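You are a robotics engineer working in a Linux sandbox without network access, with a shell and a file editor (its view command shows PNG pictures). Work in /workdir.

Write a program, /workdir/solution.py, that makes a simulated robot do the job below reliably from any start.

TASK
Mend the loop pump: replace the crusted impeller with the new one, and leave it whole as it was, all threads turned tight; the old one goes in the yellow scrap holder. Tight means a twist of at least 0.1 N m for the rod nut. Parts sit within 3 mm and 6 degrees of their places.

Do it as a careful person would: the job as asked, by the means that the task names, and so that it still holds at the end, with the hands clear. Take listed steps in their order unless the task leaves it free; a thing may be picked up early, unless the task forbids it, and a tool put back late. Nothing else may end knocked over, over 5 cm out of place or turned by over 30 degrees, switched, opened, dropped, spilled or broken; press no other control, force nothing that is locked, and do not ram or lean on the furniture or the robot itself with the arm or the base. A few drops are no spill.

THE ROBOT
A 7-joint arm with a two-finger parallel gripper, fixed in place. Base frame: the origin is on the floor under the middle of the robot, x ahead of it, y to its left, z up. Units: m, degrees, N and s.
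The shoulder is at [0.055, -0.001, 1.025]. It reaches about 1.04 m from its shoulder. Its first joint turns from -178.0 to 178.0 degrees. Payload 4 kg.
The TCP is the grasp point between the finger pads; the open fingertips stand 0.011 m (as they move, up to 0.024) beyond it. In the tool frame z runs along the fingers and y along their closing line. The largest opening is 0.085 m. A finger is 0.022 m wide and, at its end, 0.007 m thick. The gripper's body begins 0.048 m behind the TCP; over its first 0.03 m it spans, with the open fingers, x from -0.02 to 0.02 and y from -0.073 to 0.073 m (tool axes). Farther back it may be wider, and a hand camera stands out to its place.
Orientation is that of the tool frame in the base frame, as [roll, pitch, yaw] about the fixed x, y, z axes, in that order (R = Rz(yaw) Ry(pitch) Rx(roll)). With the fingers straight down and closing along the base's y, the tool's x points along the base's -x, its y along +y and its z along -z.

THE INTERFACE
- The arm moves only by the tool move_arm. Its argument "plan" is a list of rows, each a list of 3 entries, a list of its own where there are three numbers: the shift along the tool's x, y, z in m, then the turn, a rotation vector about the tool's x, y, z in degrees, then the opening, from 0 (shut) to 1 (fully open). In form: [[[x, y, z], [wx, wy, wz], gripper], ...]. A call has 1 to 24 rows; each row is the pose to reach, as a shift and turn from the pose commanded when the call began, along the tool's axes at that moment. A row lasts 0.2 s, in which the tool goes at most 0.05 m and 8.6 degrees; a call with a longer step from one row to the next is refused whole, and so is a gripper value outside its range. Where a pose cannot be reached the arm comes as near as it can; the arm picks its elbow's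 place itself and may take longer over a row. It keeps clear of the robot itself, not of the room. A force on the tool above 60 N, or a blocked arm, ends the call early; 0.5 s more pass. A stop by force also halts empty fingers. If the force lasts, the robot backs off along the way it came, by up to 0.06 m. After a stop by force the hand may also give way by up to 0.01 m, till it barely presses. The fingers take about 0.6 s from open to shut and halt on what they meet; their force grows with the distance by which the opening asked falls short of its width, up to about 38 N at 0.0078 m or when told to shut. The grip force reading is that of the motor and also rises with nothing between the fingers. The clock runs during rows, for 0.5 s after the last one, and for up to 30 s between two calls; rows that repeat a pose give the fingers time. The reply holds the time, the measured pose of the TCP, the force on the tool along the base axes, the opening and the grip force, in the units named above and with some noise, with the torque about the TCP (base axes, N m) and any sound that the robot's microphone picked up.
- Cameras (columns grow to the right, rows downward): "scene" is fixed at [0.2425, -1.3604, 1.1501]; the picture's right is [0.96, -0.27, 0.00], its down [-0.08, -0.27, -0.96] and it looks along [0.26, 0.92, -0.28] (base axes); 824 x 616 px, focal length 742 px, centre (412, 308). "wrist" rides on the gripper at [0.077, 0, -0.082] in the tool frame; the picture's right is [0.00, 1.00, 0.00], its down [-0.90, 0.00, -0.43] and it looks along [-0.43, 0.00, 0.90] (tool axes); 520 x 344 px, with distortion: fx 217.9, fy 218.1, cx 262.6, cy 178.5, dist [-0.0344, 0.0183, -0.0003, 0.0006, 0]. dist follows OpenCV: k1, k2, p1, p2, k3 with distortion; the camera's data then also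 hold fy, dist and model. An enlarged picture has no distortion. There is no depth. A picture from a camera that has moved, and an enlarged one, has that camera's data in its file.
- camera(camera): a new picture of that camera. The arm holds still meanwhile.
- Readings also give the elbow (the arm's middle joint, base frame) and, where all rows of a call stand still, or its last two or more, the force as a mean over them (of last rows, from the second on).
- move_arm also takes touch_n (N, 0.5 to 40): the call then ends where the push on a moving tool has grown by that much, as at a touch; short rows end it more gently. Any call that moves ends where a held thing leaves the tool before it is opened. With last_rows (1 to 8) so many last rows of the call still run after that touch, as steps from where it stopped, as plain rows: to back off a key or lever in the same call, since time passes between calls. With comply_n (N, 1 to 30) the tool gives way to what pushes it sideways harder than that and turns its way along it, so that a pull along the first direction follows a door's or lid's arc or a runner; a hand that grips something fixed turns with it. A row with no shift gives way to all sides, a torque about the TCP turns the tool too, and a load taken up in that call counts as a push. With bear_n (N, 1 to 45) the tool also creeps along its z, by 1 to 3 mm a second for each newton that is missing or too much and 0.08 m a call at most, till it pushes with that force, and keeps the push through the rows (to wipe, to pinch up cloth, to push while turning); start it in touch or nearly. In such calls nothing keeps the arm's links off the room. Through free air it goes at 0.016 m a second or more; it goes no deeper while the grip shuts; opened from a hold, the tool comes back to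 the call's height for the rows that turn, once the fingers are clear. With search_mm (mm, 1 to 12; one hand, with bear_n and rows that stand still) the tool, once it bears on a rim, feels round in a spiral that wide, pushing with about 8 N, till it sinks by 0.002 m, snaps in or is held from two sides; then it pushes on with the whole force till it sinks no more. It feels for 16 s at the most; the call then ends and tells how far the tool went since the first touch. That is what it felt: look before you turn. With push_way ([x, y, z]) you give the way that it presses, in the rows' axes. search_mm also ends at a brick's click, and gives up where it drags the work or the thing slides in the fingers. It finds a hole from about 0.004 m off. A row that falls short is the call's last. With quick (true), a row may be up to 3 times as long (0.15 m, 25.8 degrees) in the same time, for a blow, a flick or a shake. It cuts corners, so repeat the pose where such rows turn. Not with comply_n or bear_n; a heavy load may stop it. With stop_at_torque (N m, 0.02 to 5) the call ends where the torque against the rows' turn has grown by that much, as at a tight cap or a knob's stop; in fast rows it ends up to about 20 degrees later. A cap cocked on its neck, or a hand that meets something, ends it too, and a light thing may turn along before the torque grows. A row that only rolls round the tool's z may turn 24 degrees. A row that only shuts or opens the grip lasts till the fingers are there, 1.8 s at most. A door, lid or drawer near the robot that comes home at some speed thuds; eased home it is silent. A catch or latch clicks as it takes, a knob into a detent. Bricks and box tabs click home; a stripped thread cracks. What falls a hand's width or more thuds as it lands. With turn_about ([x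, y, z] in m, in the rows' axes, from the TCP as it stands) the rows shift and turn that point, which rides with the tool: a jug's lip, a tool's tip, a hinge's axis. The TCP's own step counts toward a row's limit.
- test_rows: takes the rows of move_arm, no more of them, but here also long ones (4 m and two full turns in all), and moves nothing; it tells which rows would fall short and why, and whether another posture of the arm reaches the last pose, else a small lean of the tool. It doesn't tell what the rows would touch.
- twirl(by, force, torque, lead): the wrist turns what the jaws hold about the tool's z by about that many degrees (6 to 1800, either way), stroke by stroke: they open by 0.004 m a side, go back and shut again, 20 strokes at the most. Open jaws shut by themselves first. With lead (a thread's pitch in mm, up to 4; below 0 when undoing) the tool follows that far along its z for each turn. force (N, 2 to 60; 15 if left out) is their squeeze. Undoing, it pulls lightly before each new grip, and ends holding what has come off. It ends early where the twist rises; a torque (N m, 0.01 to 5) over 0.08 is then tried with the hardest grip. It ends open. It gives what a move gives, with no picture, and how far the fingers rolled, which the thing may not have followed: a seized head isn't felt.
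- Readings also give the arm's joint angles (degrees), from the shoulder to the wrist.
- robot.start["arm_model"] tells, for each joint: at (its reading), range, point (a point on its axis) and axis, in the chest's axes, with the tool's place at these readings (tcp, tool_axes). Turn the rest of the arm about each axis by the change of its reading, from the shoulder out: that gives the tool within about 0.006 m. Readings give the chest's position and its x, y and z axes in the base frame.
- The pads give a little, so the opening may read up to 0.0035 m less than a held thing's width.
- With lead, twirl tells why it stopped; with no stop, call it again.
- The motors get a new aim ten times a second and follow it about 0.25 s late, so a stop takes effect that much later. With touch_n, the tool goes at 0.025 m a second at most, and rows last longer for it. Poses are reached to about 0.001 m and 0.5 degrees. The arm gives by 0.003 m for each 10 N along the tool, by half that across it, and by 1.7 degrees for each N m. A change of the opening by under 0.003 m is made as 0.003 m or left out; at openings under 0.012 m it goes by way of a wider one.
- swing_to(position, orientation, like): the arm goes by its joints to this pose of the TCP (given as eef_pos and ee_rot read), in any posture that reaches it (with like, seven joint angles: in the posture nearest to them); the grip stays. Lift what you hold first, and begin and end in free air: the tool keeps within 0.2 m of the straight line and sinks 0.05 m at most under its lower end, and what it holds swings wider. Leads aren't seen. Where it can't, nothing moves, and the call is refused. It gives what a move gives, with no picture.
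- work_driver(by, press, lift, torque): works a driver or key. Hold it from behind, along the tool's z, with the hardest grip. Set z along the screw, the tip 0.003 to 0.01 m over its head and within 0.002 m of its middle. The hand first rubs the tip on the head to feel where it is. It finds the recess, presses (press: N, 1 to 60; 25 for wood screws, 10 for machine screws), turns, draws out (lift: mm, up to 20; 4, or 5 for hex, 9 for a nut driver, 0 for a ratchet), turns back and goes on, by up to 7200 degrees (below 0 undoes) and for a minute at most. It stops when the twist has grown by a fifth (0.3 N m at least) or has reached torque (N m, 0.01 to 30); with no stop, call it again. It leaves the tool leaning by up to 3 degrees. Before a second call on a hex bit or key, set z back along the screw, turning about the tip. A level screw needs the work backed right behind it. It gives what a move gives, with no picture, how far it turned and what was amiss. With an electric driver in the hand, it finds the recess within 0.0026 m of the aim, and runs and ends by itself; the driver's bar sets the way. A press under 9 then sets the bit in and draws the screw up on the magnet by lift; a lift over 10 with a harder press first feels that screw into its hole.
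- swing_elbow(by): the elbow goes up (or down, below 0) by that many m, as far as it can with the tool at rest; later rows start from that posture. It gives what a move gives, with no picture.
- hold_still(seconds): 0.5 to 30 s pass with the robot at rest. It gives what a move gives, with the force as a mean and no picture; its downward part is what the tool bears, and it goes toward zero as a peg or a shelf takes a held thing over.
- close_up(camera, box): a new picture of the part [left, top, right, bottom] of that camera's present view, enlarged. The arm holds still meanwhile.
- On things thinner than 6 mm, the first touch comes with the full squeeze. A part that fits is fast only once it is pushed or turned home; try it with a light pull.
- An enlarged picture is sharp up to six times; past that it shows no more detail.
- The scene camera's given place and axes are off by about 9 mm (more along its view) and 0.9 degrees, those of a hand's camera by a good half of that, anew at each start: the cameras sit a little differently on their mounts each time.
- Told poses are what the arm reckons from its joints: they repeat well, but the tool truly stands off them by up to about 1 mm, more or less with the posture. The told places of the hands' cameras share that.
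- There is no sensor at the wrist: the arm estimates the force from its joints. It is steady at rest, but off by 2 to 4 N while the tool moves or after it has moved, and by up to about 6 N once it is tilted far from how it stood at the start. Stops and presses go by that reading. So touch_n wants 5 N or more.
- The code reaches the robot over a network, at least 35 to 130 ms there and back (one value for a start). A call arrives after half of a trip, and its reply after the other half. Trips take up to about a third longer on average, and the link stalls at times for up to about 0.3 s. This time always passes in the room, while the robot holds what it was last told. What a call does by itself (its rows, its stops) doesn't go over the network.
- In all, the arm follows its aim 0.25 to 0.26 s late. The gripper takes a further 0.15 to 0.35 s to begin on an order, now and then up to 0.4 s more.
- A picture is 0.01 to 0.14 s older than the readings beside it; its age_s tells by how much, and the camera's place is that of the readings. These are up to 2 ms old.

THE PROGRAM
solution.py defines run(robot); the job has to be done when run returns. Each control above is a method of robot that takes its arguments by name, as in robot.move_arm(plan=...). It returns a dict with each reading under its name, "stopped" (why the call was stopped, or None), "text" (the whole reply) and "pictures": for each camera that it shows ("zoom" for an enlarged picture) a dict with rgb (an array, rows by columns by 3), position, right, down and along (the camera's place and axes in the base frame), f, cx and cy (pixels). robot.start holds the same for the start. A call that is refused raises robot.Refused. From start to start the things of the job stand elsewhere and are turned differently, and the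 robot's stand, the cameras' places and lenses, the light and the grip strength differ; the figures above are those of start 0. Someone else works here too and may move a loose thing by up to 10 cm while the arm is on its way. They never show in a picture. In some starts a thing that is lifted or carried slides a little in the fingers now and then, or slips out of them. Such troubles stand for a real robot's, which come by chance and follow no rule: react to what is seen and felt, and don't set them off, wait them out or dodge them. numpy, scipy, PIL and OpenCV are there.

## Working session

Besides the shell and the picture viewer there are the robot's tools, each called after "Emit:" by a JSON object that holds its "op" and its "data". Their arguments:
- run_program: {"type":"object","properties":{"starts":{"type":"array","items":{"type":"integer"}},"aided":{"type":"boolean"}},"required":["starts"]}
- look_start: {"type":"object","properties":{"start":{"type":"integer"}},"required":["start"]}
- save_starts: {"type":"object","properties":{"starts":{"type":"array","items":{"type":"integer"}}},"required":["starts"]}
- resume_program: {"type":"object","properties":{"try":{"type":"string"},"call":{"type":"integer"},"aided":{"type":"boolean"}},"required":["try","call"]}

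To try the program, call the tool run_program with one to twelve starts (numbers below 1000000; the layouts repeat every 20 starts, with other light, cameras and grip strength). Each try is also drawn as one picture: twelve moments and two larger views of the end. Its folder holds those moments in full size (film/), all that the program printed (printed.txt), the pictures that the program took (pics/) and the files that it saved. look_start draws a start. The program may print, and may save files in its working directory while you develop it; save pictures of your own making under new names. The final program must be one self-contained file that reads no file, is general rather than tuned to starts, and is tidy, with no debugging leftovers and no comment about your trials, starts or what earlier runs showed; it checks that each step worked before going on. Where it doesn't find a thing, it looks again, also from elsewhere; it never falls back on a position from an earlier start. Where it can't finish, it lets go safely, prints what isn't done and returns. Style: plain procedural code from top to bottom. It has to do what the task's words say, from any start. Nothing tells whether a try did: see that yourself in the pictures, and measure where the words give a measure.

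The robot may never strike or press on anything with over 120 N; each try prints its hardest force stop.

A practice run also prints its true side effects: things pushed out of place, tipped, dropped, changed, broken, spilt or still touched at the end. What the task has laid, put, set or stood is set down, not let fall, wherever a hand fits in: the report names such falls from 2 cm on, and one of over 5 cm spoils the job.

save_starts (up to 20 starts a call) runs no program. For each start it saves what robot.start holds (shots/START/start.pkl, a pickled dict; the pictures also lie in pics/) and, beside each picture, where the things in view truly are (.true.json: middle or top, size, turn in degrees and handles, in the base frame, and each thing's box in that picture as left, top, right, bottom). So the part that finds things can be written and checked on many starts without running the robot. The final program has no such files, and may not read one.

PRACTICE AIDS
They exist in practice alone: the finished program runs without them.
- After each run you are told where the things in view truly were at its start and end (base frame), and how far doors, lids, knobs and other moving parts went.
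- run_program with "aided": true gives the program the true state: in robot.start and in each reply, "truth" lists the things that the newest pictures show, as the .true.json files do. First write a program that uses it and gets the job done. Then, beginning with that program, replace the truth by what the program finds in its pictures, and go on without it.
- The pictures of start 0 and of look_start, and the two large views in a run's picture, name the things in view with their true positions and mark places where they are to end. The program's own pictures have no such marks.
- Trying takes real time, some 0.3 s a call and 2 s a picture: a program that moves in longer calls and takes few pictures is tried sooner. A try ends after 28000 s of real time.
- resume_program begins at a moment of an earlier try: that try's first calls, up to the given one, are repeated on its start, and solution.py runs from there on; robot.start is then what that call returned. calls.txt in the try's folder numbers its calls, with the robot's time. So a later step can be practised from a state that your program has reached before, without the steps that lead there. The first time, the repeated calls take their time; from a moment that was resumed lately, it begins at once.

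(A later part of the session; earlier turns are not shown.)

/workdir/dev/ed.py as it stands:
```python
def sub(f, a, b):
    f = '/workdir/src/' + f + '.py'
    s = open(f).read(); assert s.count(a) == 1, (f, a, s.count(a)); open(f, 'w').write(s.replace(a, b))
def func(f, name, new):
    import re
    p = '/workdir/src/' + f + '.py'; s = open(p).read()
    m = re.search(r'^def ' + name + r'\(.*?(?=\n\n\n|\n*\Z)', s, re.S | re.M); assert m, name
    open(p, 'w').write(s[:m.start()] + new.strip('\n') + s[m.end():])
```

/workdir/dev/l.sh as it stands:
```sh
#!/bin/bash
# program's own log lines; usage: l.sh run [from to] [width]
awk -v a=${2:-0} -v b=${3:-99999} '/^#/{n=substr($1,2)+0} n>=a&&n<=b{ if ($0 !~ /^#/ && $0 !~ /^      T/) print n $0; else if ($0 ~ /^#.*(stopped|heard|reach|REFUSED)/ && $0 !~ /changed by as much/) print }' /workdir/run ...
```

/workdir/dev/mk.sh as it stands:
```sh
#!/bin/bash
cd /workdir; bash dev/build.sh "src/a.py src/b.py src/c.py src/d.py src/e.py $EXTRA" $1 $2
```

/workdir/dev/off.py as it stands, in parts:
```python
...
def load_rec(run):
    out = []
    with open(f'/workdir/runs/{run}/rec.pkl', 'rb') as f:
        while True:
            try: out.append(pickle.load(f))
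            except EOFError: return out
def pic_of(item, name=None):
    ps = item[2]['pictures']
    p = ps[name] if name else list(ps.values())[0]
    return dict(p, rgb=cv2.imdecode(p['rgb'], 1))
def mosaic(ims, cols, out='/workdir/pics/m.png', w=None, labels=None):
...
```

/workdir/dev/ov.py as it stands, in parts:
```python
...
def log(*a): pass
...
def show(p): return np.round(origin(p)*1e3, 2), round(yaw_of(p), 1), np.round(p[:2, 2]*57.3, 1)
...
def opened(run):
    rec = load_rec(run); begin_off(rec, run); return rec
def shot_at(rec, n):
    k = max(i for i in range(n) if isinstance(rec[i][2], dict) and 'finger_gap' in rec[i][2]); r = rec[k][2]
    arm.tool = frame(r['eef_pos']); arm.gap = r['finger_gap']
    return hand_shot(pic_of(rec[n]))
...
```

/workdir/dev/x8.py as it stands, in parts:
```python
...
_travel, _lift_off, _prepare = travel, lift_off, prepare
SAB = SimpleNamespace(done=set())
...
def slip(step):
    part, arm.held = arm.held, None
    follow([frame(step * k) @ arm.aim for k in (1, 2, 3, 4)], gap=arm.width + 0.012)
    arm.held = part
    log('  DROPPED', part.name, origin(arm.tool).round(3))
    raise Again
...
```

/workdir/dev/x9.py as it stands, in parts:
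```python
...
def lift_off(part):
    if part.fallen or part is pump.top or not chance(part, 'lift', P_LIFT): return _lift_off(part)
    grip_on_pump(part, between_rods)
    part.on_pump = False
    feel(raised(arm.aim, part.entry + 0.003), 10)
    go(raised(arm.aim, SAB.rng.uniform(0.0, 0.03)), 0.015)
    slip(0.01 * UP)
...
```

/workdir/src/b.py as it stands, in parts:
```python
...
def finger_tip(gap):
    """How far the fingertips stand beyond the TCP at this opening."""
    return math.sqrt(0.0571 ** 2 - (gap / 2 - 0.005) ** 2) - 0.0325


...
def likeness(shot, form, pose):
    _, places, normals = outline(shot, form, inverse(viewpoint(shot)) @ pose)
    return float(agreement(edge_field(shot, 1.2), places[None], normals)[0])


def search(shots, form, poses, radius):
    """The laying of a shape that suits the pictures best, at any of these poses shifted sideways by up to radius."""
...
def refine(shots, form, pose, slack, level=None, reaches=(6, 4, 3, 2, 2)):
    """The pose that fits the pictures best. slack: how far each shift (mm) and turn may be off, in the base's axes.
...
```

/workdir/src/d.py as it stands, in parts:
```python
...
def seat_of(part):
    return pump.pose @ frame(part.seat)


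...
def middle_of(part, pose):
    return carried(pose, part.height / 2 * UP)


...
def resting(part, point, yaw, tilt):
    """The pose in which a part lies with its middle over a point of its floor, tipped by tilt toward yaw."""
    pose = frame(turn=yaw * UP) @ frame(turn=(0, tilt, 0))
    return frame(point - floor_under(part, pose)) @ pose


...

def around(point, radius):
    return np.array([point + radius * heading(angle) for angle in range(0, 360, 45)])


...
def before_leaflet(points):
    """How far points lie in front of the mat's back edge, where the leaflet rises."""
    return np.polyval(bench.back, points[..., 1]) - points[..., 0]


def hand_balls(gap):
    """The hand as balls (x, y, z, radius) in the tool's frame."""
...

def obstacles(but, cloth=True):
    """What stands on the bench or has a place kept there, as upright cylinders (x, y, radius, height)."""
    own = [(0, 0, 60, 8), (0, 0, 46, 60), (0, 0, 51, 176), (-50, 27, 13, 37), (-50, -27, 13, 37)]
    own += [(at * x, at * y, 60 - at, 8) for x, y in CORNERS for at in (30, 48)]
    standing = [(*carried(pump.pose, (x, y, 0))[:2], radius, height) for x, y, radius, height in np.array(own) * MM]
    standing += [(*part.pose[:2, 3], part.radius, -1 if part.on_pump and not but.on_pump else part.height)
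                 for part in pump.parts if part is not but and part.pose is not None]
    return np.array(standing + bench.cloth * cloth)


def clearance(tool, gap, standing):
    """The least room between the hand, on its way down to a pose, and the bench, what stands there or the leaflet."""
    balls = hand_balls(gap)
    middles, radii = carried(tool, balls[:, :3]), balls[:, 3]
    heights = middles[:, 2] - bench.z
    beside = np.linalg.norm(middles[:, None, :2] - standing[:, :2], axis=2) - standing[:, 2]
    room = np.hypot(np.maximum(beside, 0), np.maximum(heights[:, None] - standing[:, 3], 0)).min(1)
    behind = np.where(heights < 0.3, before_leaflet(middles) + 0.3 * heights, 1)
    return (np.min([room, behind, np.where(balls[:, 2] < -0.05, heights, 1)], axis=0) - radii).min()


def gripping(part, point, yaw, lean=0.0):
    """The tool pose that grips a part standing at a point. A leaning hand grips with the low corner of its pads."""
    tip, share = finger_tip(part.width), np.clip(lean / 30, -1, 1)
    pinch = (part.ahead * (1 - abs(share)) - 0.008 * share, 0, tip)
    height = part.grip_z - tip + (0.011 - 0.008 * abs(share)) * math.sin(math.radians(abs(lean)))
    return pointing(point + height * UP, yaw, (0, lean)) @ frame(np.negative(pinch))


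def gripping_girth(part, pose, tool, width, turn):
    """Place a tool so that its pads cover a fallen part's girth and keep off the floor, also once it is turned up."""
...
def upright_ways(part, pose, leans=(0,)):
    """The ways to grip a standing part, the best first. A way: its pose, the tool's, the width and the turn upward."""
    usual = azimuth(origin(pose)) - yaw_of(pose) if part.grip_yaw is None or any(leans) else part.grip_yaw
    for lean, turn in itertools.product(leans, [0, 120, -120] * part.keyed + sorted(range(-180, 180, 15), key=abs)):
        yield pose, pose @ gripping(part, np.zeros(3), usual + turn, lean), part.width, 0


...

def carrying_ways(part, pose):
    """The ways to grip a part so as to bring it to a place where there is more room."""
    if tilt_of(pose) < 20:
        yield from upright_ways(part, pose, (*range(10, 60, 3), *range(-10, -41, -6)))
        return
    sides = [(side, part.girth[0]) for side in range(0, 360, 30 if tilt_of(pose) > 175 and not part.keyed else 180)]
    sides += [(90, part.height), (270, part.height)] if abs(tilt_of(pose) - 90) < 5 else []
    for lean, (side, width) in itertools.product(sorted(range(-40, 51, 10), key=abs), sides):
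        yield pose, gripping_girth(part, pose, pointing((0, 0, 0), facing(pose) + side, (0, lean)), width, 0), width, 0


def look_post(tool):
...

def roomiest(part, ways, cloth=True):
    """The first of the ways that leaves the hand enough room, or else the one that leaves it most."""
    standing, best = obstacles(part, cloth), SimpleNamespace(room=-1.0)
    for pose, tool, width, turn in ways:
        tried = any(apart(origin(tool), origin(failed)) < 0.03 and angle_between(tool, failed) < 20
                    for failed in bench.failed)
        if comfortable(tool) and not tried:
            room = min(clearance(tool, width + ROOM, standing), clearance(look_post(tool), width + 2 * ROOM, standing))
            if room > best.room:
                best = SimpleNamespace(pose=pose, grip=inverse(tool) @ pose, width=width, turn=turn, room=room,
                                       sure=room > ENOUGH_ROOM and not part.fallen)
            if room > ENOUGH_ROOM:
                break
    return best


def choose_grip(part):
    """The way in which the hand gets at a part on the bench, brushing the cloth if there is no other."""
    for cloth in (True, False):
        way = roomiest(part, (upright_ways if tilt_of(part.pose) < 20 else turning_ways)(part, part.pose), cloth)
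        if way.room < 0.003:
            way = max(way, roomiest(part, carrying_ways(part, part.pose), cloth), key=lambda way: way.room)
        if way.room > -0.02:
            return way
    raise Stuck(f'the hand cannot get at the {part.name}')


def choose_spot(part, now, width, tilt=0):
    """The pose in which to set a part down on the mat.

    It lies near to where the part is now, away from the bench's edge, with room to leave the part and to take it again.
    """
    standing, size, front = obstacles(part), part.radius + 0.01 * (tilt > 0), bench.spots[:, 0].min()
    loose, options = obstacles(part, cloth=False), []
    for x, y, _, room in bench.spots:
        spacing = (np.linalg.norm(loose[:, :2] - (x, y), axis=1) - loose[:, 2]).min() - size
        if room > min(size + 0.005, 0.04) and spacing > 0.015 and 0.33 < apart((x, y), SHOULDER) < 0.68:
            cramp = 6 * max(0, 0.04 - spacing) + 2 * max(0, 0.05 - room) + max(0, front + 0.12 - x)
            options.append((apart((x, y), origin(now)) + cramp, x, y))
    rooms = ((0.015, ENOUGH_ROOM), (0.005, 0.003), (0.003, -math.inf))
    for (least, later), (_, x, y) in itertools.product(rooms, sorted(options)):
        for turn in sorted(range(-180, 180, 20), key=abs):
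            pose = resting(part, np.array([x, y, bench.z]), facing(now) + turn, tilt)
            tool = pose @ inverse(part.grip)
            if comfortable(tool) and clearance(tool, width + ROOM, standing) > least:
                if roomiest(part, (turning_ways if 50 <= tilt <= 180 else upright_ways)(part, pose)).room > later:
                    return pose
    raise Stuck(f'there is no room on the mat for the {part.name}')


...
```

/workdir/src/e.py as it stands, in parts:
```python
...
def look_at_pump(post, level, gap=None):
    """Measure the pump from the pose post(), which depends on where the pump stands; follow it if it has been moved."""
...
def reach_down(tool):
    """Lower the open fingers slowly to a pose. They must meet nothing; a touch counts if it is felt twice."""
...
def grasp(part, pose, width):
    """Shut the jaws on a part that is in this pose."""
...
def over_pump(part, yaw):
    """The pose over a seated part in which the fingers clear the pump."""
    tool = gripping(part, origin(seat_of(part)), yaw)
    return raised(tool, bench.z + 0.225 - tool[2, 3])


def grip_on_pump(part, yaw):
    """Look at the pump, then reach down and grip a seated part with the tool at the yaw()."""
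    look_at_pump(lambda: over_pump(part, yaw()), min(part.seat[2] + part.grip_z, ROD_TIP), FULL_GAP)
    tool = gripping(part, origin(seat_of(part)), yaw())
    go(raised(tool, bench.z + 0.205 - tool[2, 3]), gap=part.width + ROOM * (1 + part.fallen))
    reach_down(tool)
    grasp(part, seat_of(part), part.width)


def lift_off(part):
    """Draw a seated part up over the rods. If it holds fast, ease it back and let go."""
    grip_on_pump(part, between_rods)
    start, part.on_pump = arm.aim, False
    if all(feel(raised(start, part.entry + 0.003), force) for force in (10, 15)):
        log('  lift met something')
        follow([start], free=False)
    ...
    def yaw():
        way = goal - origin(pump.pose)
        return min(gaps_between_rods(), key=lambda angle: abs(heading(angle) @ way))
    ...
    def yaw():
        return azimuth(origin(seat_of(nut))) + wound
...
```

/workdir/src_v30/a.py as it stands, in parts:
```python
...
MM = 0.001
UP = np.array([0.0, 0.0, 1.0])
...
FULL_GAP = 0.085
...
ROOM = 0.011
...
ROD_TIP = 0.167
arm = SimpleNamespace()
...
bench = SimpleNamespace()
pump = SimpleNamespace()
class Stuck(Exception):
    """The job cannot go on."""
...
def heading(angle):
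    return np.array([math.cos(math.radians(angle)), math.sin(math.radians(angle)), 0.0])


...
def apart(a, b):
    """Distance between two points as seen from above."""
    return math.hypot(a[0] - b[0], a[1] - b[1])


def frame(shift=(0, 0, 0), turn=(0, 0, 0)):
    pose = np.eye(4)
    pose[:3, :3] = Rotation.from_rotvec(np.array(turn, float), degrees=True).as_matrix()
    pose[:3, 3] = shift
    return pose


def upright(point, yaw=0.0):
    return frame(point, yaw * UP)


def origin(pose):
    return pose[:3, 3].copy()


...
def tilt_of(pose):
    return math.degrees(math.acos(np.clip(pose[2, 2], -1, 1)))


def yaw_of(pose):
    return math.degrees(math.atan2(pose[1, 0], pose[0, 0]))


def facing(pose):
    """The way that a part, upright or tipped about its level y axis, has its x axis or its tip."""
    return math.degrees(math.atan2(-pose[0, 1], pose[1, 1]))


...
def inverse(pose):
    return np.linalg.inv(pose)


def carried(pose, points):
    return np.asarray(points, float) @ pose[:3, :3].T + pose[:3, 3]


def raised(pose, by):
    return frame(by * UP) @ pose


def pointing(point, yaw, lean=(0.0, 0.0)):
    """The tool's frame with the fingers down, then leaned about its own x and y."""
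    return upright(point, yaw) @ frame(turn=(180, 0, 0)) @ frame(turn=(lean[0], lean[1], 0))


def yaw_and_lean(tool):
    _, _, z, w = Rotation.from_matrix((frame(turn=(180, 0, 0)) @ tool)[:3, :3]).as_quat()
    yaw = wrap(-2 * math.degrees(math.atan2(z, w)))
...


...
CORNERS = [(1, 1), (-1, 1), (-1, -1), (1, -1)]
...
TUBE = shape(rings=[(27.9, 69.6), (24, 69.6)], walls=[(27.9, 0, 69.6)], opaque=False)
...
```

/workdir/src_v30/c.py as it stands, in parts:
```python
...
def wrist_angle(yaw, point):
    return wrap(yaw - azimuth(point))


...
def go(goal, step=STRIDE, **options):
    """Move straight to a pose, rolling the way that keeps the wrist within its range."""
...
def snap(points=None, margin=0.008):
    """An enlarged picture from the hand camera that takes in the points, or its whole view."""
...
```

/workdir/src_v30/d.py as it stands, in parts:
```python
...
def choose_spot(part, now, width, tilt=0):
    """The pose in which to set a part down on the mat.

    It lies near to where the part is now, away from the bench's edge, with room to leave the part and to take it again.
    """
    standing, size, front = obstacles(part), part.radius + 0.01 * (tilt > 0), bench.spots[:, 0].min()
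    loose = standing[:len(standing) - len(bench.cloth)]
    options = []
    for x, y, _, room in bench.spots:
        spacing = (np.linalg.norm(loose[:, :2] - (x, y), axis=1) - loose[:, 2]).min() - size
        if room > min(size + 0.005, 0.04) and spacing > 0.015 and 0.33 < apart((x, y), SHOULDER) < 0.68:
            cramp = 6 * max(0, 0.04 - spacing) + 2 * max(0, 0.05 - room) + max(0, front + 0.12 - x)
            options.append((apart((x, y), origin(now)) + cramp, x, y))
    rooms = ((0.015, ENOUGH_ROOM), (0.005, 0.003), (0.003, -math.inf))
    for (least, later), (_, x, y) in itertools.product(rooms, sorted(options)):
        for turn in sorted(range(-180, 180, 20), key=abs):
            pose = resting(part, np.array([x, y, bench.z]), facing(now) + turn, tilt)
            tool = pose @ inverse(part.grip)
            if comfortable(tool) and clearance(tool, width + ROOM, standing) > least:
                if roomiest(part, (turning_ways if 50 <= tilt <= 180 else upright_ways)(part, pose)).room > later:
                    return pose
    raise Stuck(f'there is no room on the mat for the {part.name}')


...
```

View /workdir/pics/m.png

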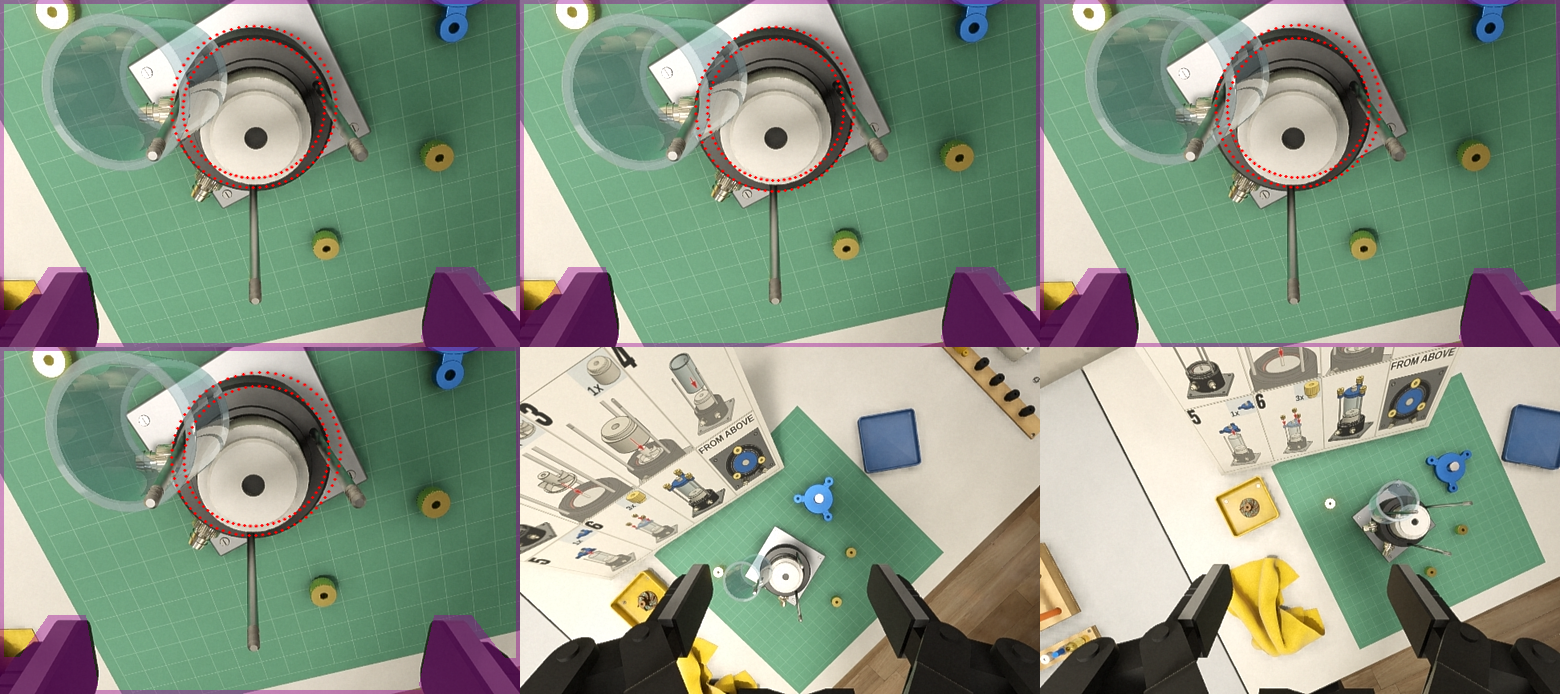

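```bash
cd /workdir/dev; cat > p.py <<'E'
from ed import *
func('d', 'obstacles', '''
def obstacles(but, tight=False):
    """What stands on the bench or has a place kept there, as upright cylinders (x, y, radius, height), and how far
    behind the mat the leaflet rises. For a part in a tight spot, cloth is left out and the leaflet is behind it."""
    own = [(0, 0, 60, 8), (0, 0, 46, 60), (0, 0, 51, 176), (-50, 27, 13, 37), (-50, -27, 13, 37)]
    own += [(at * x, at * y, 60 - at, 8) for x, y in CORNERS for at in (30, 48)]
    hard = [(*carried(pump.pose, (x, y, 0))[:2], radius, height) for x, y, radius, height in np.array(own) * MM]
    hard += [(*part.pose[:2, 3], part.radius, -1 if part.on_pump and not but.on_pump else part.height)
             for part in pump.parts if part is not but and part.pose is not None]
    leeway = max(but.radius + 0.01 - before_leaflet(middle_of(but, but.pose)), 0) if tight else 0
    return SimpleNamespace(hard=np.array(hard), cylinders=np.array(hard if tight else hard + bench.cloth), leeway=leeway)
''')
func('d', 'clearance', '''
def clearance(tool, gap, standing):
    """The least room between the hand, on its way down to a pose, and the bench, what stands there or the leaflet."""
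    balls, cylinders = hand_balls(gap), standing.cylinders
    middles, radii = carried(tool, balls[:, :3]), balls[:, 3]
    heights = middles[:, 2] - bench.z
    beside = np.linalg.norm(middles[:, None, :2] - cylinders[:, :2], axis=2) - cylinders[:, 2]
    above = heights[:, None] - cylinders[:, 3]
    room = np.where((beside > 0) & (above > 0), np.hypot(beside, above), np.maximum(beside, above)).min(1)
    behind = np.where(heights < 0.3, before_leaflet(middles) + standing.leeway + 0.3 * heights, 1)
    return (np.min([room, behind, np.where(balls[:, 2] < -0.05, heights, 1)], axis=0) - radii).min()
''')
sub('d', '''def roomiest(part, ways, cloth=True):''', '''def roomiest(part, ways, tight=False):''')
sub('d', '''obstacles(part, cloth), SimpleNamespace(room=-1.0)''', '''obstacles(part, tight), SimpleNamespace(room=-1.0)''')
func('d', 'choose_grip', '''
def choose_grip(part):
    """The way in which the hand gets at a part on the bench."""
    for tight in (False, True):
        way = roomiest(part, (upright_ways if tilt_of(part.pose) < 20 else turning_ways)(part, part.pose), tight)
        if way.room < 0.003:
            way = max(way, roomiest(part, carrying_ways(part, part.pose), tight), key=lambda way: way.room)
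        if way.room > (-0.025 if tight else -0.012):
            return way
    raise Stuck(f'the hand cannot get at the {part.name}')
''')
sub('d', "    loose, options = obstacles(part, cloth=False), []\n", "    options = []\n")
sub('d', "(np.linalg.norm(loose[:, :2] - (x, y), axis=1) - loose[:, 2]).min() - size", "(np.linalg.norm(standing.hard[:, :2] - (x, y), axis=1) - standing.hard[:, 2]).min() - size")
func('d', 'carrying_ways', '''
def carrying_ways(part, pose):
    """The ways to grip a part so as to bring it to a place where there is more room."""
    if tilt_of(pose) < 20:
        yield from upright_ways(part, pose, (*range(10, 60, 3), *range(-10, -41, -6)))
    round_above = abs(tilt_of(pose) - 90) > 85 and not part.keyed
    sides = [(side, part.girth[0]) for side in range(0, 360, 15 if round_above else 180)]
    sides += [(90, part.height), (270, part.height)] if abs(tilt_of(pose) - 90) < 5 else []
    for lean, (side, width) in itertools.product(sorted(range(-40, 51, 10), key=abs), sides):
        yield pose, gripping_girth(part, pose, pointing((0, 0, 0), facing(pose) + side, (0, lean)), width, 0), width, 0
''')
sub('d', '''def around(point, radius):''', '''def fit_round_rod(shot):
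    """Pose and likeness of a tube that has fallen round one of the rods: it stands on the cover and leans outward."""
    leaning = frame((0.0215, 0, 0.146), (0, 10, 0)) @ frame(-pump.tube.height * UP)
    guesses = [pump.pose @ upright((rod[0] * MM, rod[1] * MM, 0), 120 * k + swung) @ leaning
               for k, rod in enumerate(RODS) for swung in range(-60, 61, 10)]
    pose = refine([shot], TUBE, search([shot], TUBE, guesses, 0.004), np.array([2, 2, 2, 2, 2, 0]))
    return pose, likeness(shot, TUBE, pose)


def around(point, radius):''')
func('e', 'grip_on_pump', '''
def grip_on_pump(part, yaw):
    """Look at the pump, then reach down and grip a seated part with the tool at the yaw(), or a tube round a rod."""
    look_at_pump(lambda: over_pump(part, yaw()), min(part.seat[2] + part.grip_z, ROD_TIP), FULL_GAP)
    pose, tool = seat_of(part), gripping(part, origin(seat_of(part)), yaw())
    if part is pump.tube and part.fallen:
        round_rod, score = fit_round_rod(snap(around(carried(pump.pose, 0.12 * UP), 0.09)))
        log('  round rod', show(round_rod), round(score, 2))
        if score > 0.5:
            pose, side = round_rod, 180 * (abs(wrist_angle(facing(round_rod), origin(round_rod))) > 90)
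            tool = pose @ gripping(part, np.zeros(3), side)
    go(raised(tool, bench.z + 0.205 - tool[2, 3]), gap=part.width + ROOM * (1 + part.fallen))
    reach_down(tool)
    grasp(part, pose, part.width)
''')
E
python3 p.py; cat > t32.py <<'E'
from ov import *
for run, lo, hi in (('033_start13', 652, 1330), ('033_start7', 345, 360), ('033_start13', 590, 645)):
    rec = opened(run); k = 0
    for n in range(lo, hi):
        if rec[n][0] == 'close_up':
            s = shot_at(rec, n)
            if abs(s.tool[2, 3] - 0.965) < 0.004 and apart(origin(s.tool), origin(pump.pose)) < 0.02:
                pose, score = fit_round_rod(s); print(run, n, middle_of(pump.tube, pose).round(4), round(tilt_of(pose), 1), round(score, 2))
def setup(run, back):
    rec = opened(run); bench.back = back; bench.cloth = []; bench.failed = []
    nut = pump.nuts[0]; nut.on_pump = False; nut.fallen = True; pump.old.on_pump = False; pump.new.on_pump = True
    return nut
def tell(nut):
    way = choose_grip(nut); tool = way.pose @ inverse(way.grip)
    print('room', round(way.room*1e3, 1), 'turn', way.turn, 'yaw/lean', yaw_and_lean(tool), 'tip', (carried(tool, finger_tip(way.width)*UP) - middle_of(nut, nut.pose)).round(4))
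    tip = finger_tip(way.width + ROOM)
    pts = carried(tool, [(x, s*(way.width/2 + ROOM/2 + y), tip - z) for x in (-0.011, 0, 0.011) for y in (0, 0.007) for z in (0, 0.01, 0.03) for s in (-1, 1)])
    print('  finger to axis', round(min(apart(p, origin(pump.pose)) for p in pts)*1e3, 1), 'lowest', round((pts[:, 2].min() - bench.z)*1e3, 1))
    return tool
nut = setup('033_start2', [0.152, 0.678]); nut.pose = upright((0.3382, -0.3773, 0.7483), 52); print(math.degrees(math.atan2(-0.3773 - pump.pose[1, 3], 0.3382 - pump.pose[0, 3])))
for _ in range(3): bench.failed.append(tell(nut))
nut = setup('033_start9', [0, 0.685]); nut.pose = resting(nut, np.array([0.724, -0.283, bench.z]), 200, 90)
for _ in range(2): bench.failed.append(tell(nut))
E
python3 t32.py; bash l.sh 033_start9 750 754 140 | head -1
```

```text
033_start13 657 [ 0.4761 -0.3432  0.8506] 9.5 0.8
033_start13 753 [ 0.4781 -0.3466  0.8511] 8.9 0.77
033_start13 943 [ 0.4782 -0.3469  0.8507] 8.8 0.77
033_start13 1037 [ 0.4785 -0.3472  0.851 ] 8.7 0.76
033_start13 1133 [ 0.4781 -0.3469  0.8509] 8.8 0.78
033_start13 1228 [ 0.4783 -0.3469  0.851 ] 8.9 0.76
033_start13 1325 [ 0.4782 -0.3469  0.851 ] 9.0 0.76
033_start7 350 [ 0.3708 -0.2987  0.8526] 9.9 0.17
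96.6634236944493
room -14.2 turn 0 yaw/lean (66.4029955360842, array([  0., -28.])) tip [-0.0026 -0.006  -0.0002]
  finger to axis 31.8 lowest 11.3
room -15.4 turn 0 yaw/lean (-128.5970044639158, array([-0., 43.])) tip [-0.0036 -0.0046  0.0021]
  finger to axis 30.1 lowest 11.1
room -20.0 turn 0 yaw/lean (36.40299553608418, array([ -0., -40.])) tip [-0.0049 -0.0036  0.0017]
  finger to axis 28.3 lowest 11.2
room 14.3 turn 90 yaw/lean (-160.00000000000003, array([  0., -40.])) tip [ 0.002   0.0007 -0.0011]
  finger to axis 234.2 lowest 2.4
room 12.2 turn 0 yaw/lean (-160.00000000000003, array([  0., -10.])) tip [-0.0018 -0.0006 -0.0049]
  finger to axis 242.0 lowest 3.9
753 seek [0.717 -0.285 0.74 ] ([729.82, -286.23, 749.8 ]), 160.1, 90.0) 0.66
```

```bash
cd /workdir/dev; cat x8.py > x10.py; cat >> x10.py <<'E'
P_LIFT, P_OFF, P_BACK, P_ON = 0.0, 0.05, 0.08, 0.15
_park = park
def park(tilt=0):
    part, rng = arm.held, SAB.rng
    if part is pump.nuts[0] and 'back' not in SAB.done:
        SAB.done.add('back')
        if rng.random() < 0.6:
            way = heading(rng.uniform(0, 360)); point = origin(pump.pose) + 0.06 * way
            _travel(frame((point - origin(arm.aim)) * (1, 1, 0)) @ arm.aim)
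            slip(0.0005 * way)
    if part is pump.tube and 'rod' not in SAB.done:
        SAB.done.add('rod')
        way = heading(yaw_of(pump.pose) + 120 * rng.randrange(3) + rng.uniform(-15, 15))
        _travel(frame(rng.uniform(0.025, 0.04) * way) @ arm.aim)
        slip(0.003 * way)
    _park(tilt)
E
cd ..; awk 'length > 120 && !/log\(/ {print FILENAME": "FNR}' src/*.py; EXTRA=dev/x10.py bash dev/mk.sh
```

```text
src/d.py: 305
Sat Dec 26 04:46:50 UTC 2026
```

Emit:
{"op": "run_program", "data": {"starts": [0,4,8,10,12,19], "aided": true}}

```text
start 0: the program ran to its end; ended at 2823 s after 1057 calls; force stops 0; side effects: none; picture: runs/034_start0/film.png
truly, at the start (base frame, m): loop pump middle [0.421, -0.5, 0.823], turned -136.0 degrees; new impeller middle [0.432, -0.81, 0.754], turned -100.0 degrees; pump cover middle [0.423, -0.502, 0.811], turned -136.0 degrees; reservoir tube middle [0.423, -0.502, 0.856], turned -136.0 degrees; reservoir top middle [0.43, -0.509, 0.897], turned -136.0 degrees; rod nut middle [0.451, -0.531, 0.907], turned -136.0 degrees; rod nut middle [0.434, -0.464, 0.907], turned -136.0 degrees; rod nut middle [0.384, -0.512, 0.907], turned -136.0 degrees; yellow scrap holder top [0.585, -0.28, 0.744], turned -90.0 degrees
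truly, at the end (base frame, m): loop pump middle [0.421, -0.5, 0.823], turned -136.0 degrees; new impeller middle [0.271, -0.641, 0.75], turned -139.0 degrees; pump cover middle [0.423, -0.503, 0.811], turned -137.0 degrees; reservoir tube middle [0.439, -0.466, 0.85], turned 177.0 degrees; reservoir top middle [0.549, -0.415, 0.752], turned -116.0 degrees; rod nut middle [0.301, -0.531, 0.748], turned -55.0 degrees; rod nut middle [0.28, -0.461, 0.748], turned -23.0 degrees; rod nut middle [0.29, -0.581, 0.748], turned -139.0 degrees; yellow scrap holder top [0.585, -0.28, 0.744], turned -90.0 degrees; drip towel middle [0.37, -0.227, 0.76], its own corners [[0.311, -0.199, 0.741], [0.344, -0.313, 0.741], [0.413, -0.324, 0.741], [0.466, -0.112, 0.742]], 29% lying open; blue spares tray middle [0.447, -0.83, 0.746], turned -100.0 degrees; leaflet middle [0.808, -0.546, 0.873], turned -81.0 degrees
Stopped: eight tries at it came to nothing. Not done: take off the reservoir tube; take off the pump cover; take off the crusted impeller; fit the new impeller; fit the pump cover; fit the reservoir tube; fit the reservoir top; run down the rod nut; run down the rod nut; run down the rod nut; tighten the rod nut; tighten the rod nut; tighten the rod nut; look the pump over in its place

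start 4: the program ran to its end; ended at 2650 s after 972 calls; force stops 0; side effects: none; picture: runs/034_start4/film.png
truly, at the start (base frame, m): loop pump middle [0.496, -0.425, 0.823], turned -66.0 degrees; new impeller middle [0.427, -0.674, 0.754], turned -82.0 degrees; pump cover middle [0.499, -0.424, 0.811], turned -66.0 degrees; reservoir tube middle [0.499, -0.424, 0.856], turned -66.0 degrees; reservoir top middle [0.508, -0.42, 0.897], turned -66.0 degrees; rod nut middle [0.535, -0.408, 0.907], turned -66.0 degrees; rod nut middle [0.466, -0.4, 0.907], turned -66.0 degrees; rod nut middle [0.494, -0.463, 0.907], turned -66.0 degrees; yellow scrap holder top [0.635, -0.13, 0.744], turned -90.0 degrees; drip towel middle [0.42, -0.077, 0.76], its own corners [[0.361, -0.049, 0.741], [0.394, -0.163, 0.741], [0.463, -0.171, 0.741], [0.516, 0.038, 0.742]], 29% lying open
truly, at the end (base frame, m): loop pump middle [0.496, -0.425, 0.823], turned -66.0 degrees; new impeller middle [0.332, -0.58, 0.75], turned -83.0 degrees; pump cover middle [0.498, -0.424, 0.811], turned -67.0 degrees; reservoir tube middle [0.495, -0.464, 0.849], turned -56.0 degrees; reservoir top middle [0.437, -0.283, 0.752], turned -46.0 degrees; rod nut middle [0.54, -0.3, 0.748], turned -13.0 degrees; rod nut middle [0.381, -0.449, 0.748], turned 77.0 degrees; rod nut middle [0.371, -0.39, 0.748], turned 61.0 degrees; yellow scrap holder top [0.635, -0.13, 0.744], turned -90.0 degrees; blue spares tray middle [0.447, -0.69, 0.746], turned -82.0 degrees; leaflet middle [0.868, -0.347, 0.873], turned -87.0 degrees; drip towel middle [0.42, -0.077, 0.76], its own corners [[0.361, -0.049, 0.741], [0.394, -0.163, 0.741], [0.463, -0.171, 0.741], [0.516, 0.038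, 0.742]], 29% lying open
Stopped: eight tries at it came to nothing. Not done: take off the reservoir tube; take off the pump cover; take off the crusted impeller; fit the new impeller; fit the pump cover; fit the reservoir tube; fit the reservoir top; run down the rod nut; run down the rod nut; run down the rod nut; tighten the rod nut; tighten the rod nut; tighten the rod nut; look the pump over in its place

start 8: the program ran to its end; ended at 2782 s after 1062 calls; force stops 0; side effects: none; picture: runs/034_start8/film.png
truly, at the start (base frame, m): loop pump middle [0.444, -0.55, 0.823], turned -62.0 degrees; new impeller middle [0.535, -0.755, 0.754], turned -90.0 degrees; pump cover middle [0.446, -0.549, 0.811], turned -62.0 degrees; reservoir tube middle [0.446, -0.549, 0.856], turned -62.0 degrees; reservoir top middle [0.455, -0.544, 0.897], turned -62.0 degrees; rod nut middle [0.482, -0.53, 0.907], turned -62.0 degrees; rod nut middle [0.412, -0.528, 0.907], turned -62.0 degrees; rod nut middle [0.445, -0.589, 0.907], turned -62.0 degrees; yellow scrap holder top [0.685, -0.23, 0.744], turned -90.0 degrees; drip towel middle [0.47, -0.177, 0.76], its own corners [[0.411, -0.149, 0.741], [0.444, -0.263, 0.741], [0.513, -0.271, 0.741], [0.566, -0.062, 0.742]], 29% lying open
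truly, at the end (base frame, m): loop pump middle [0.426, -0.524, 0.823], turned -62.0 degrees; new impeller middle [0.631, -0.36, 0.75], turned -9.0 degrees; pump cover middle [0.429, -0.524, 0.811], turned -60.0 degrees; reservoir tube middle [0.392, -0.505, 0.85], turned -28.0 degrees; reservoir top middle [0.57, -0.445, 0.752], turned -62.0 degrees; rod nut middle [0.402, -0.33, 0.748], turned 79.0 degrees; rod nut middle [0.541, -0.349, 0.748], turned -9.0 degrees; rod nut middle [0.34, -0.61, 0.748], turned 70.0 degrees; blue spares tray middle [0.553, -0.773, 0.746], turned -90.0 degrees; drip towel middle [0.47, -0.177, 0.76], its own corners [[0.411, -0.149, 0.741], [0.444, -0.263, 0.741], [0.513, -0.271, 0.741], [0.566, -0.062, 0.742]], 29% lying open; leaflet middle [0.857, -0.517, 0.873], turned -87.0 degrees
Stopped: eight tries at it came to nothing. Not done: take off the reservoir tube; take off the pump cover; take off the crusted impeller; fit the new impeller; fit the pump cover; fit the reservoir tube; fit the reservoir top; run down the rod nut; run down the rod nut; run down the rod nut; tighten the rod nut; tighten the rod nut; tighten the rod nut; look the pump over in its place

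start 10: the program ran to its end; ended at 919 s after 443 calls; force stops 0; side effects: none; picture: runs/034_start10/film.png
truly, at the start (base frame, m): loop pump middle [0.406, -0.378, 0.823], turned -94.0 degrees; new impeller middle [0.476, -0.757, 0.754], turned -64.0 degrees; pump cover middle [0.408, -0.378, 0.811], turned -94.0 degrees; reservoir tube middle [0.408, -0.378, 0.856], turned -94.0 degrees; reservoir top middle [0.418, -0.379, 0.897], turned -94.0 degrees; rod nut middle [0.448, -0.381, 0.907], turned -94.0 degrees; rod nut middle [0.391, -0.342, 0.907], turned -94.0 degrees; rod nut middle [0.386, -0.411, 0.907], turned -94.0 degrees; yellow scrap holder top [0.585, -0.18, 0.744], turned -90.0 degrees; drip towel middle [0.37, -0.127, 0.76], its own corners [[0.311, -0.099, 0.741], [0.344, -0.213, 0.741], [0.413, -0.221, 0.741], [0.466, -0.012, 0.742]], 29% lying open
truly, at the end (base frame, m): loop pump middle [0.406, -0.378, 0.823], turned -94.0 degrees; new impeller middle [0.38, -0.6, 0.75], turned -65.0 degrees; pump cover middle [0.409, -0.378, 0.812], turned -94.0 degrees; reservoir tube middle [0.408, -0.378, 0.856], turned -94.0 degrees; reservoir top middle [0.418, -0.379, 0.898], turned -94.0 degrees; rod nut middle [0.46, -0.41, 0.758], turned -37.0 degrees; rod nut middle [0.391, -0.342, 0.907], turned -94.0 degrees; rod nut middle [0.386, -0.411, 0.907], turned -94.0 degrees; yellow scrap holder top [0.585, -0.18, 0.744], turned -90.0 degrees; leaflet middle [0.79, -0.458, 0.873], turned -109.0 degrees; drip towel middle [0.37, -0.127, 0.76], its own corners [[0.311, -0.099, 0.741], [0.344, -0.213, 0.741], [0.413, -0.221, 0.741], [0.466, -0.012, 0.742]], 29% lying open; blue spares tray middle [0.5, -0.765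, 0.746], turned -64.0 degrees
Stopped: the rod nut was not found. Not done: take off the rod nut; take off the rod nut; take off the rod nut; take off the reservoir top; take off the reservoir tube; take off the pump cover; take off the crusted impeller; fit the new impeller; fit the pump cover; fit the reservoir tube; fit the reservoir top; run down the rod nut; run down the rod nut; run down the rod nut; tighten the rod nut; tighten the rod nut; tighten the rod nut; look the pump over in its place

start 12: the program ran to its end; ended at 2581 s after 960 calls; force stops 0; side effects: none; picture: runs/034_start12/film.png
truly, at the start (base frame, m): loop pump middle [0.314, -0.456, 0.823], turned -112.0 degrees; new impeller middle [0.376, -0.742, 0.754], turned -89.0 degrees; pump cover middle [0.316, -0.457, 0.811], turned -112.0 degrees; reservoir tube middle [0.316, -0.457, 0.856], turned -112.0 degrees; reservoir top middle [0.325, -0.461, 0.897], turned -112.0 degrees; rod nut middle [0.353, -0.472, 0.907], turned -112.0 degrees; rod nut middle [0.311, -0.418, 0.907], turned -112.0 degrees; rod nut middle [0.285, -0.482, 0.907], turned -112.0 degrees; yellow scrap holder top [0.585, -0.23, 0.744], turned -90.0 degrees; drip towel middle [0.37, -0.177, 0.76], its own corners [[0.311, -0.149, 0.741], [0.344, -0.263, 0.741], [0.413, -0.271, 0.741], [0.466, -0.062, 0.742]], 29% lying open
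truly, at the end (base frame, m): loop pump middle [0.313, -0.457, 0.823], turned -112.0 degrees; new impeller middle [0.28, -0.64, 0.75], turned -89.0 degrees; pump cover middle [0.315, -0.458, 0.811], turned -112.0 degrees; reservoir tube middle [0.31, -0.418, 0.849], turned -109.0 degrees; reservoir top middle [0.47, -0.504, 0.752], turned -112.0 degrees; rod nut middle [0.49, -0.399, 0.748], turned -53.0 degrees; rod nut middle [0.33, -0.34, 0.748], turned -115.0 degrees; rod nut middle [0.27, -0.57, 0.748], turned 139.0 degrees; yellow scrap holder top [0.585, -0.23, 0.744], turned -90.0 degrees; drip towel middle [0.37, -0.177, 0.76], its own corners [[0.311, -0.149, 0.741], [0.344, -0.263, 0.741], [0.413, -0.271, 0.741], [0.466, -0.062, 0.742]], 29% lying open; blue spares tray middle [0.395, -0.76, 0.746], turned -89.0 degrees; leaflet middle [0.702, -0.516, 0.873], turned -106.0 degrees
Stopped: eight tries at it came to nothing. Not done: take off the reservoir tube; take off the pump cover; take off the crusted impeller; fit the new impeller; fit the pump cover; fit the reservoir tube; fit the reservoir top; run down the rod nut; run down the rod nut; run down the rod nut; tighten the rod nut; tighten the rod nut; tighten the rod nut; look the pump over in its place

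start 19: the program ran to its end; ended at 2683 s after 1008 calls; force stops 0; side effects: none; picture: runs/034_start19/film.png
truly, at the start (base frame, m): loop pump middle [0.527, -0.498, 0.823], turned -77.0 degrees; new impeller middle [0.452, -0.697, 0.754], turned -64.0 degrees; pump cover middle [0.53, -0.498, 0.811], turned -77.0 degrees; reservoir tube middle [0.53, -0.498, 0.856], turned -77.0 degrees; reservoir top middle [0.539, -0.495, 0.897], turned -77.0 degrees; rod nut middle [0.569, -0.489, 0.907], turned -77.0 degrees; rod nut middle [0.502, -0.468, 0.907], turned -77.0 degrees; rod nut middle [0.518, -0.536, 0.907], turned -77.0 degrees; yellow scrap holder top [0.585, -0.18, 0.744], turned -90.0 degrees; drip towel middle [0.37, -0.127, 0.76], its own corners [[0.311, -0.099, 0.741], [0.344, -0.213, 0.741], [0.413, -0.221, 0.741], [0.466, -0.012, 0.742]], 29% lying open
truly, at the end (base frame, m): loop pump middle [0.504, -0.474, 0.823], turned -76.0 degrees; new impeller middle [0.38, -0.601, 0.75], turned -65.0 degrees; pump cover middle [0.508, -0.472, 0.811], turned -76.0 degrees; reservoir tube middle [0.5, -0.513, 0.849], turned -1.0 degrees; reservoir top middle [0.47, -0.328, 0.752], turned -79.0 degrees; rod nut middle [0.39, -0.42, 0.748], turned 39.0 degrees; rod nut middle [0.36, -0.36, 0.748], turned -19.0 degrees; rod nut middle [0.431, -0.57, 0.748], turned 78.0 degrees; yellow scrap holder top [0.585, -0.18, 0.744], turned -90.0 degrees; leaflet middle [0.801, -0.474, 0.873], turned -105.0 degrees; blue spares tray middle [0.476, -0.705, 0.746], turned -64.0 degrees; drip towel middle [0.37, -0.127, 0.76], its own corners [[0.311, -0.099, 0.741], [0.344, -0.213, 0.741], [0.413, -0.221, 0.741], [0.466, -0.012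, 0.742]], 29% lying open
Stopped: eight tries at it came to nothing. Not done: take off the reservoir tube; take off the pump cover; take off the crusted impeller; fit the new impeller; fit the pump cover; fit the reservoir tube; fit the reservoir top; run down the rod nut; run down the rod nut; run down the rod nut; tighten the rod nut; tighten the rod nut; tighten the rod nut; look the pump over in its place
```

```bash
cd /workdir/dev; for s in 0 4 8 12 19; do awk '/DROPPED reservoir tube/{f=1} f&&/T reservoir tube/{print; n++} f&&/round rod/{print; m++} m>=1{exit}' ../runs/034_start$s/log.txt | sed 's/array//g; s/  */ /g' | cut -c1-130; done; python3 dr.py 034 | grep "rod-nut" | cut -c1-330; python3 - <<'E'
from off import *
import re
ims = []; names = []
for s in (0, 4, 8, 12, 19):
    run = f'034_start{s}'; n = 0
    for l in open(f'/workdir/runs/{run}/log.txt'):
        if l[0] == '#': n = int(l.split()[0][1:])
        if 'round rod' in l: break
    ims.append(pic_of(load_rec(run)[n])['rgb']); names.append((s, n))
mosaic(ims, 3, labels=names)
E
```

```text
 T reservoir tube [0.439, -0.466, 0.85] yaw 177.0 tilt 31 [0.801, 0.899]
 round rod (([ 439.85, -450.83, 822.53]), 54.0, 6.9) 0.33
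 T reservoir tube [0.495, -0.464, 0.849] yaw -57.0 tilt 33 [0.799, 0.9]
 round rod (([ 493.27, -464.5 , 813.56]), -86.5, 13.6) 0.47
 T reservoir tube [0.392, -0.505, 0.85] yaw -28.0 tilt 32 [0.805, 0.894]
 round rod (([ 382.71, -501.6 , 816.16]), 158.4, 10.0) 0.17
 T reservoir tube [0.31, -0.418, 0.849] yaw -109.0 tilt 32 [0.8, 0.899]
 round rod (([ 361.39, -481.88, 816.75]), -51.9, 10.9) 0.15
 T reservoir tube [0.501, -0.513, 0.85] yaw -11.0 tilt 31 [0.805, 0.895]
 round rod (([ 498.27, -516.16, 814.04]), -76.3, 9.8) 0.45
  #184 rod-nut T(z9,t90) s0.22 s0.69 [90-0 l0 r70 0.68] [90-90 l-40 r9 0.68] [0-0 l-0 r16 0.62] .
  #120 rod-nut T(z18,t0) s0.57 [0-0 l-28 r-5 0.55] met met AGAIN#152 s0.58 s0.24 s0.6 [0-0 l43 r-11 0.9] met met AGAIN#200 s0.59 s0.22 s0.59 ON AGAIN#245 s0.58 s0.24 s0.42 ON AGAIN#288 s0.57 s0.23 s0.43 ON AGAIN#331 s0.6 s0.2 s0.44 [0-0 l-40 r-12 0.49] [0-0 l-40 r-11 0.5] [0-0 l-40 r-11 0.5] [0-0 l-40 r-11 0.51] [0-0 l-40 r-11 0
  #172 rod-nut T(z18,t0) s0.6 [0-0 l58 r6 0.72] [0-0 l0 r22 0.72] .
```

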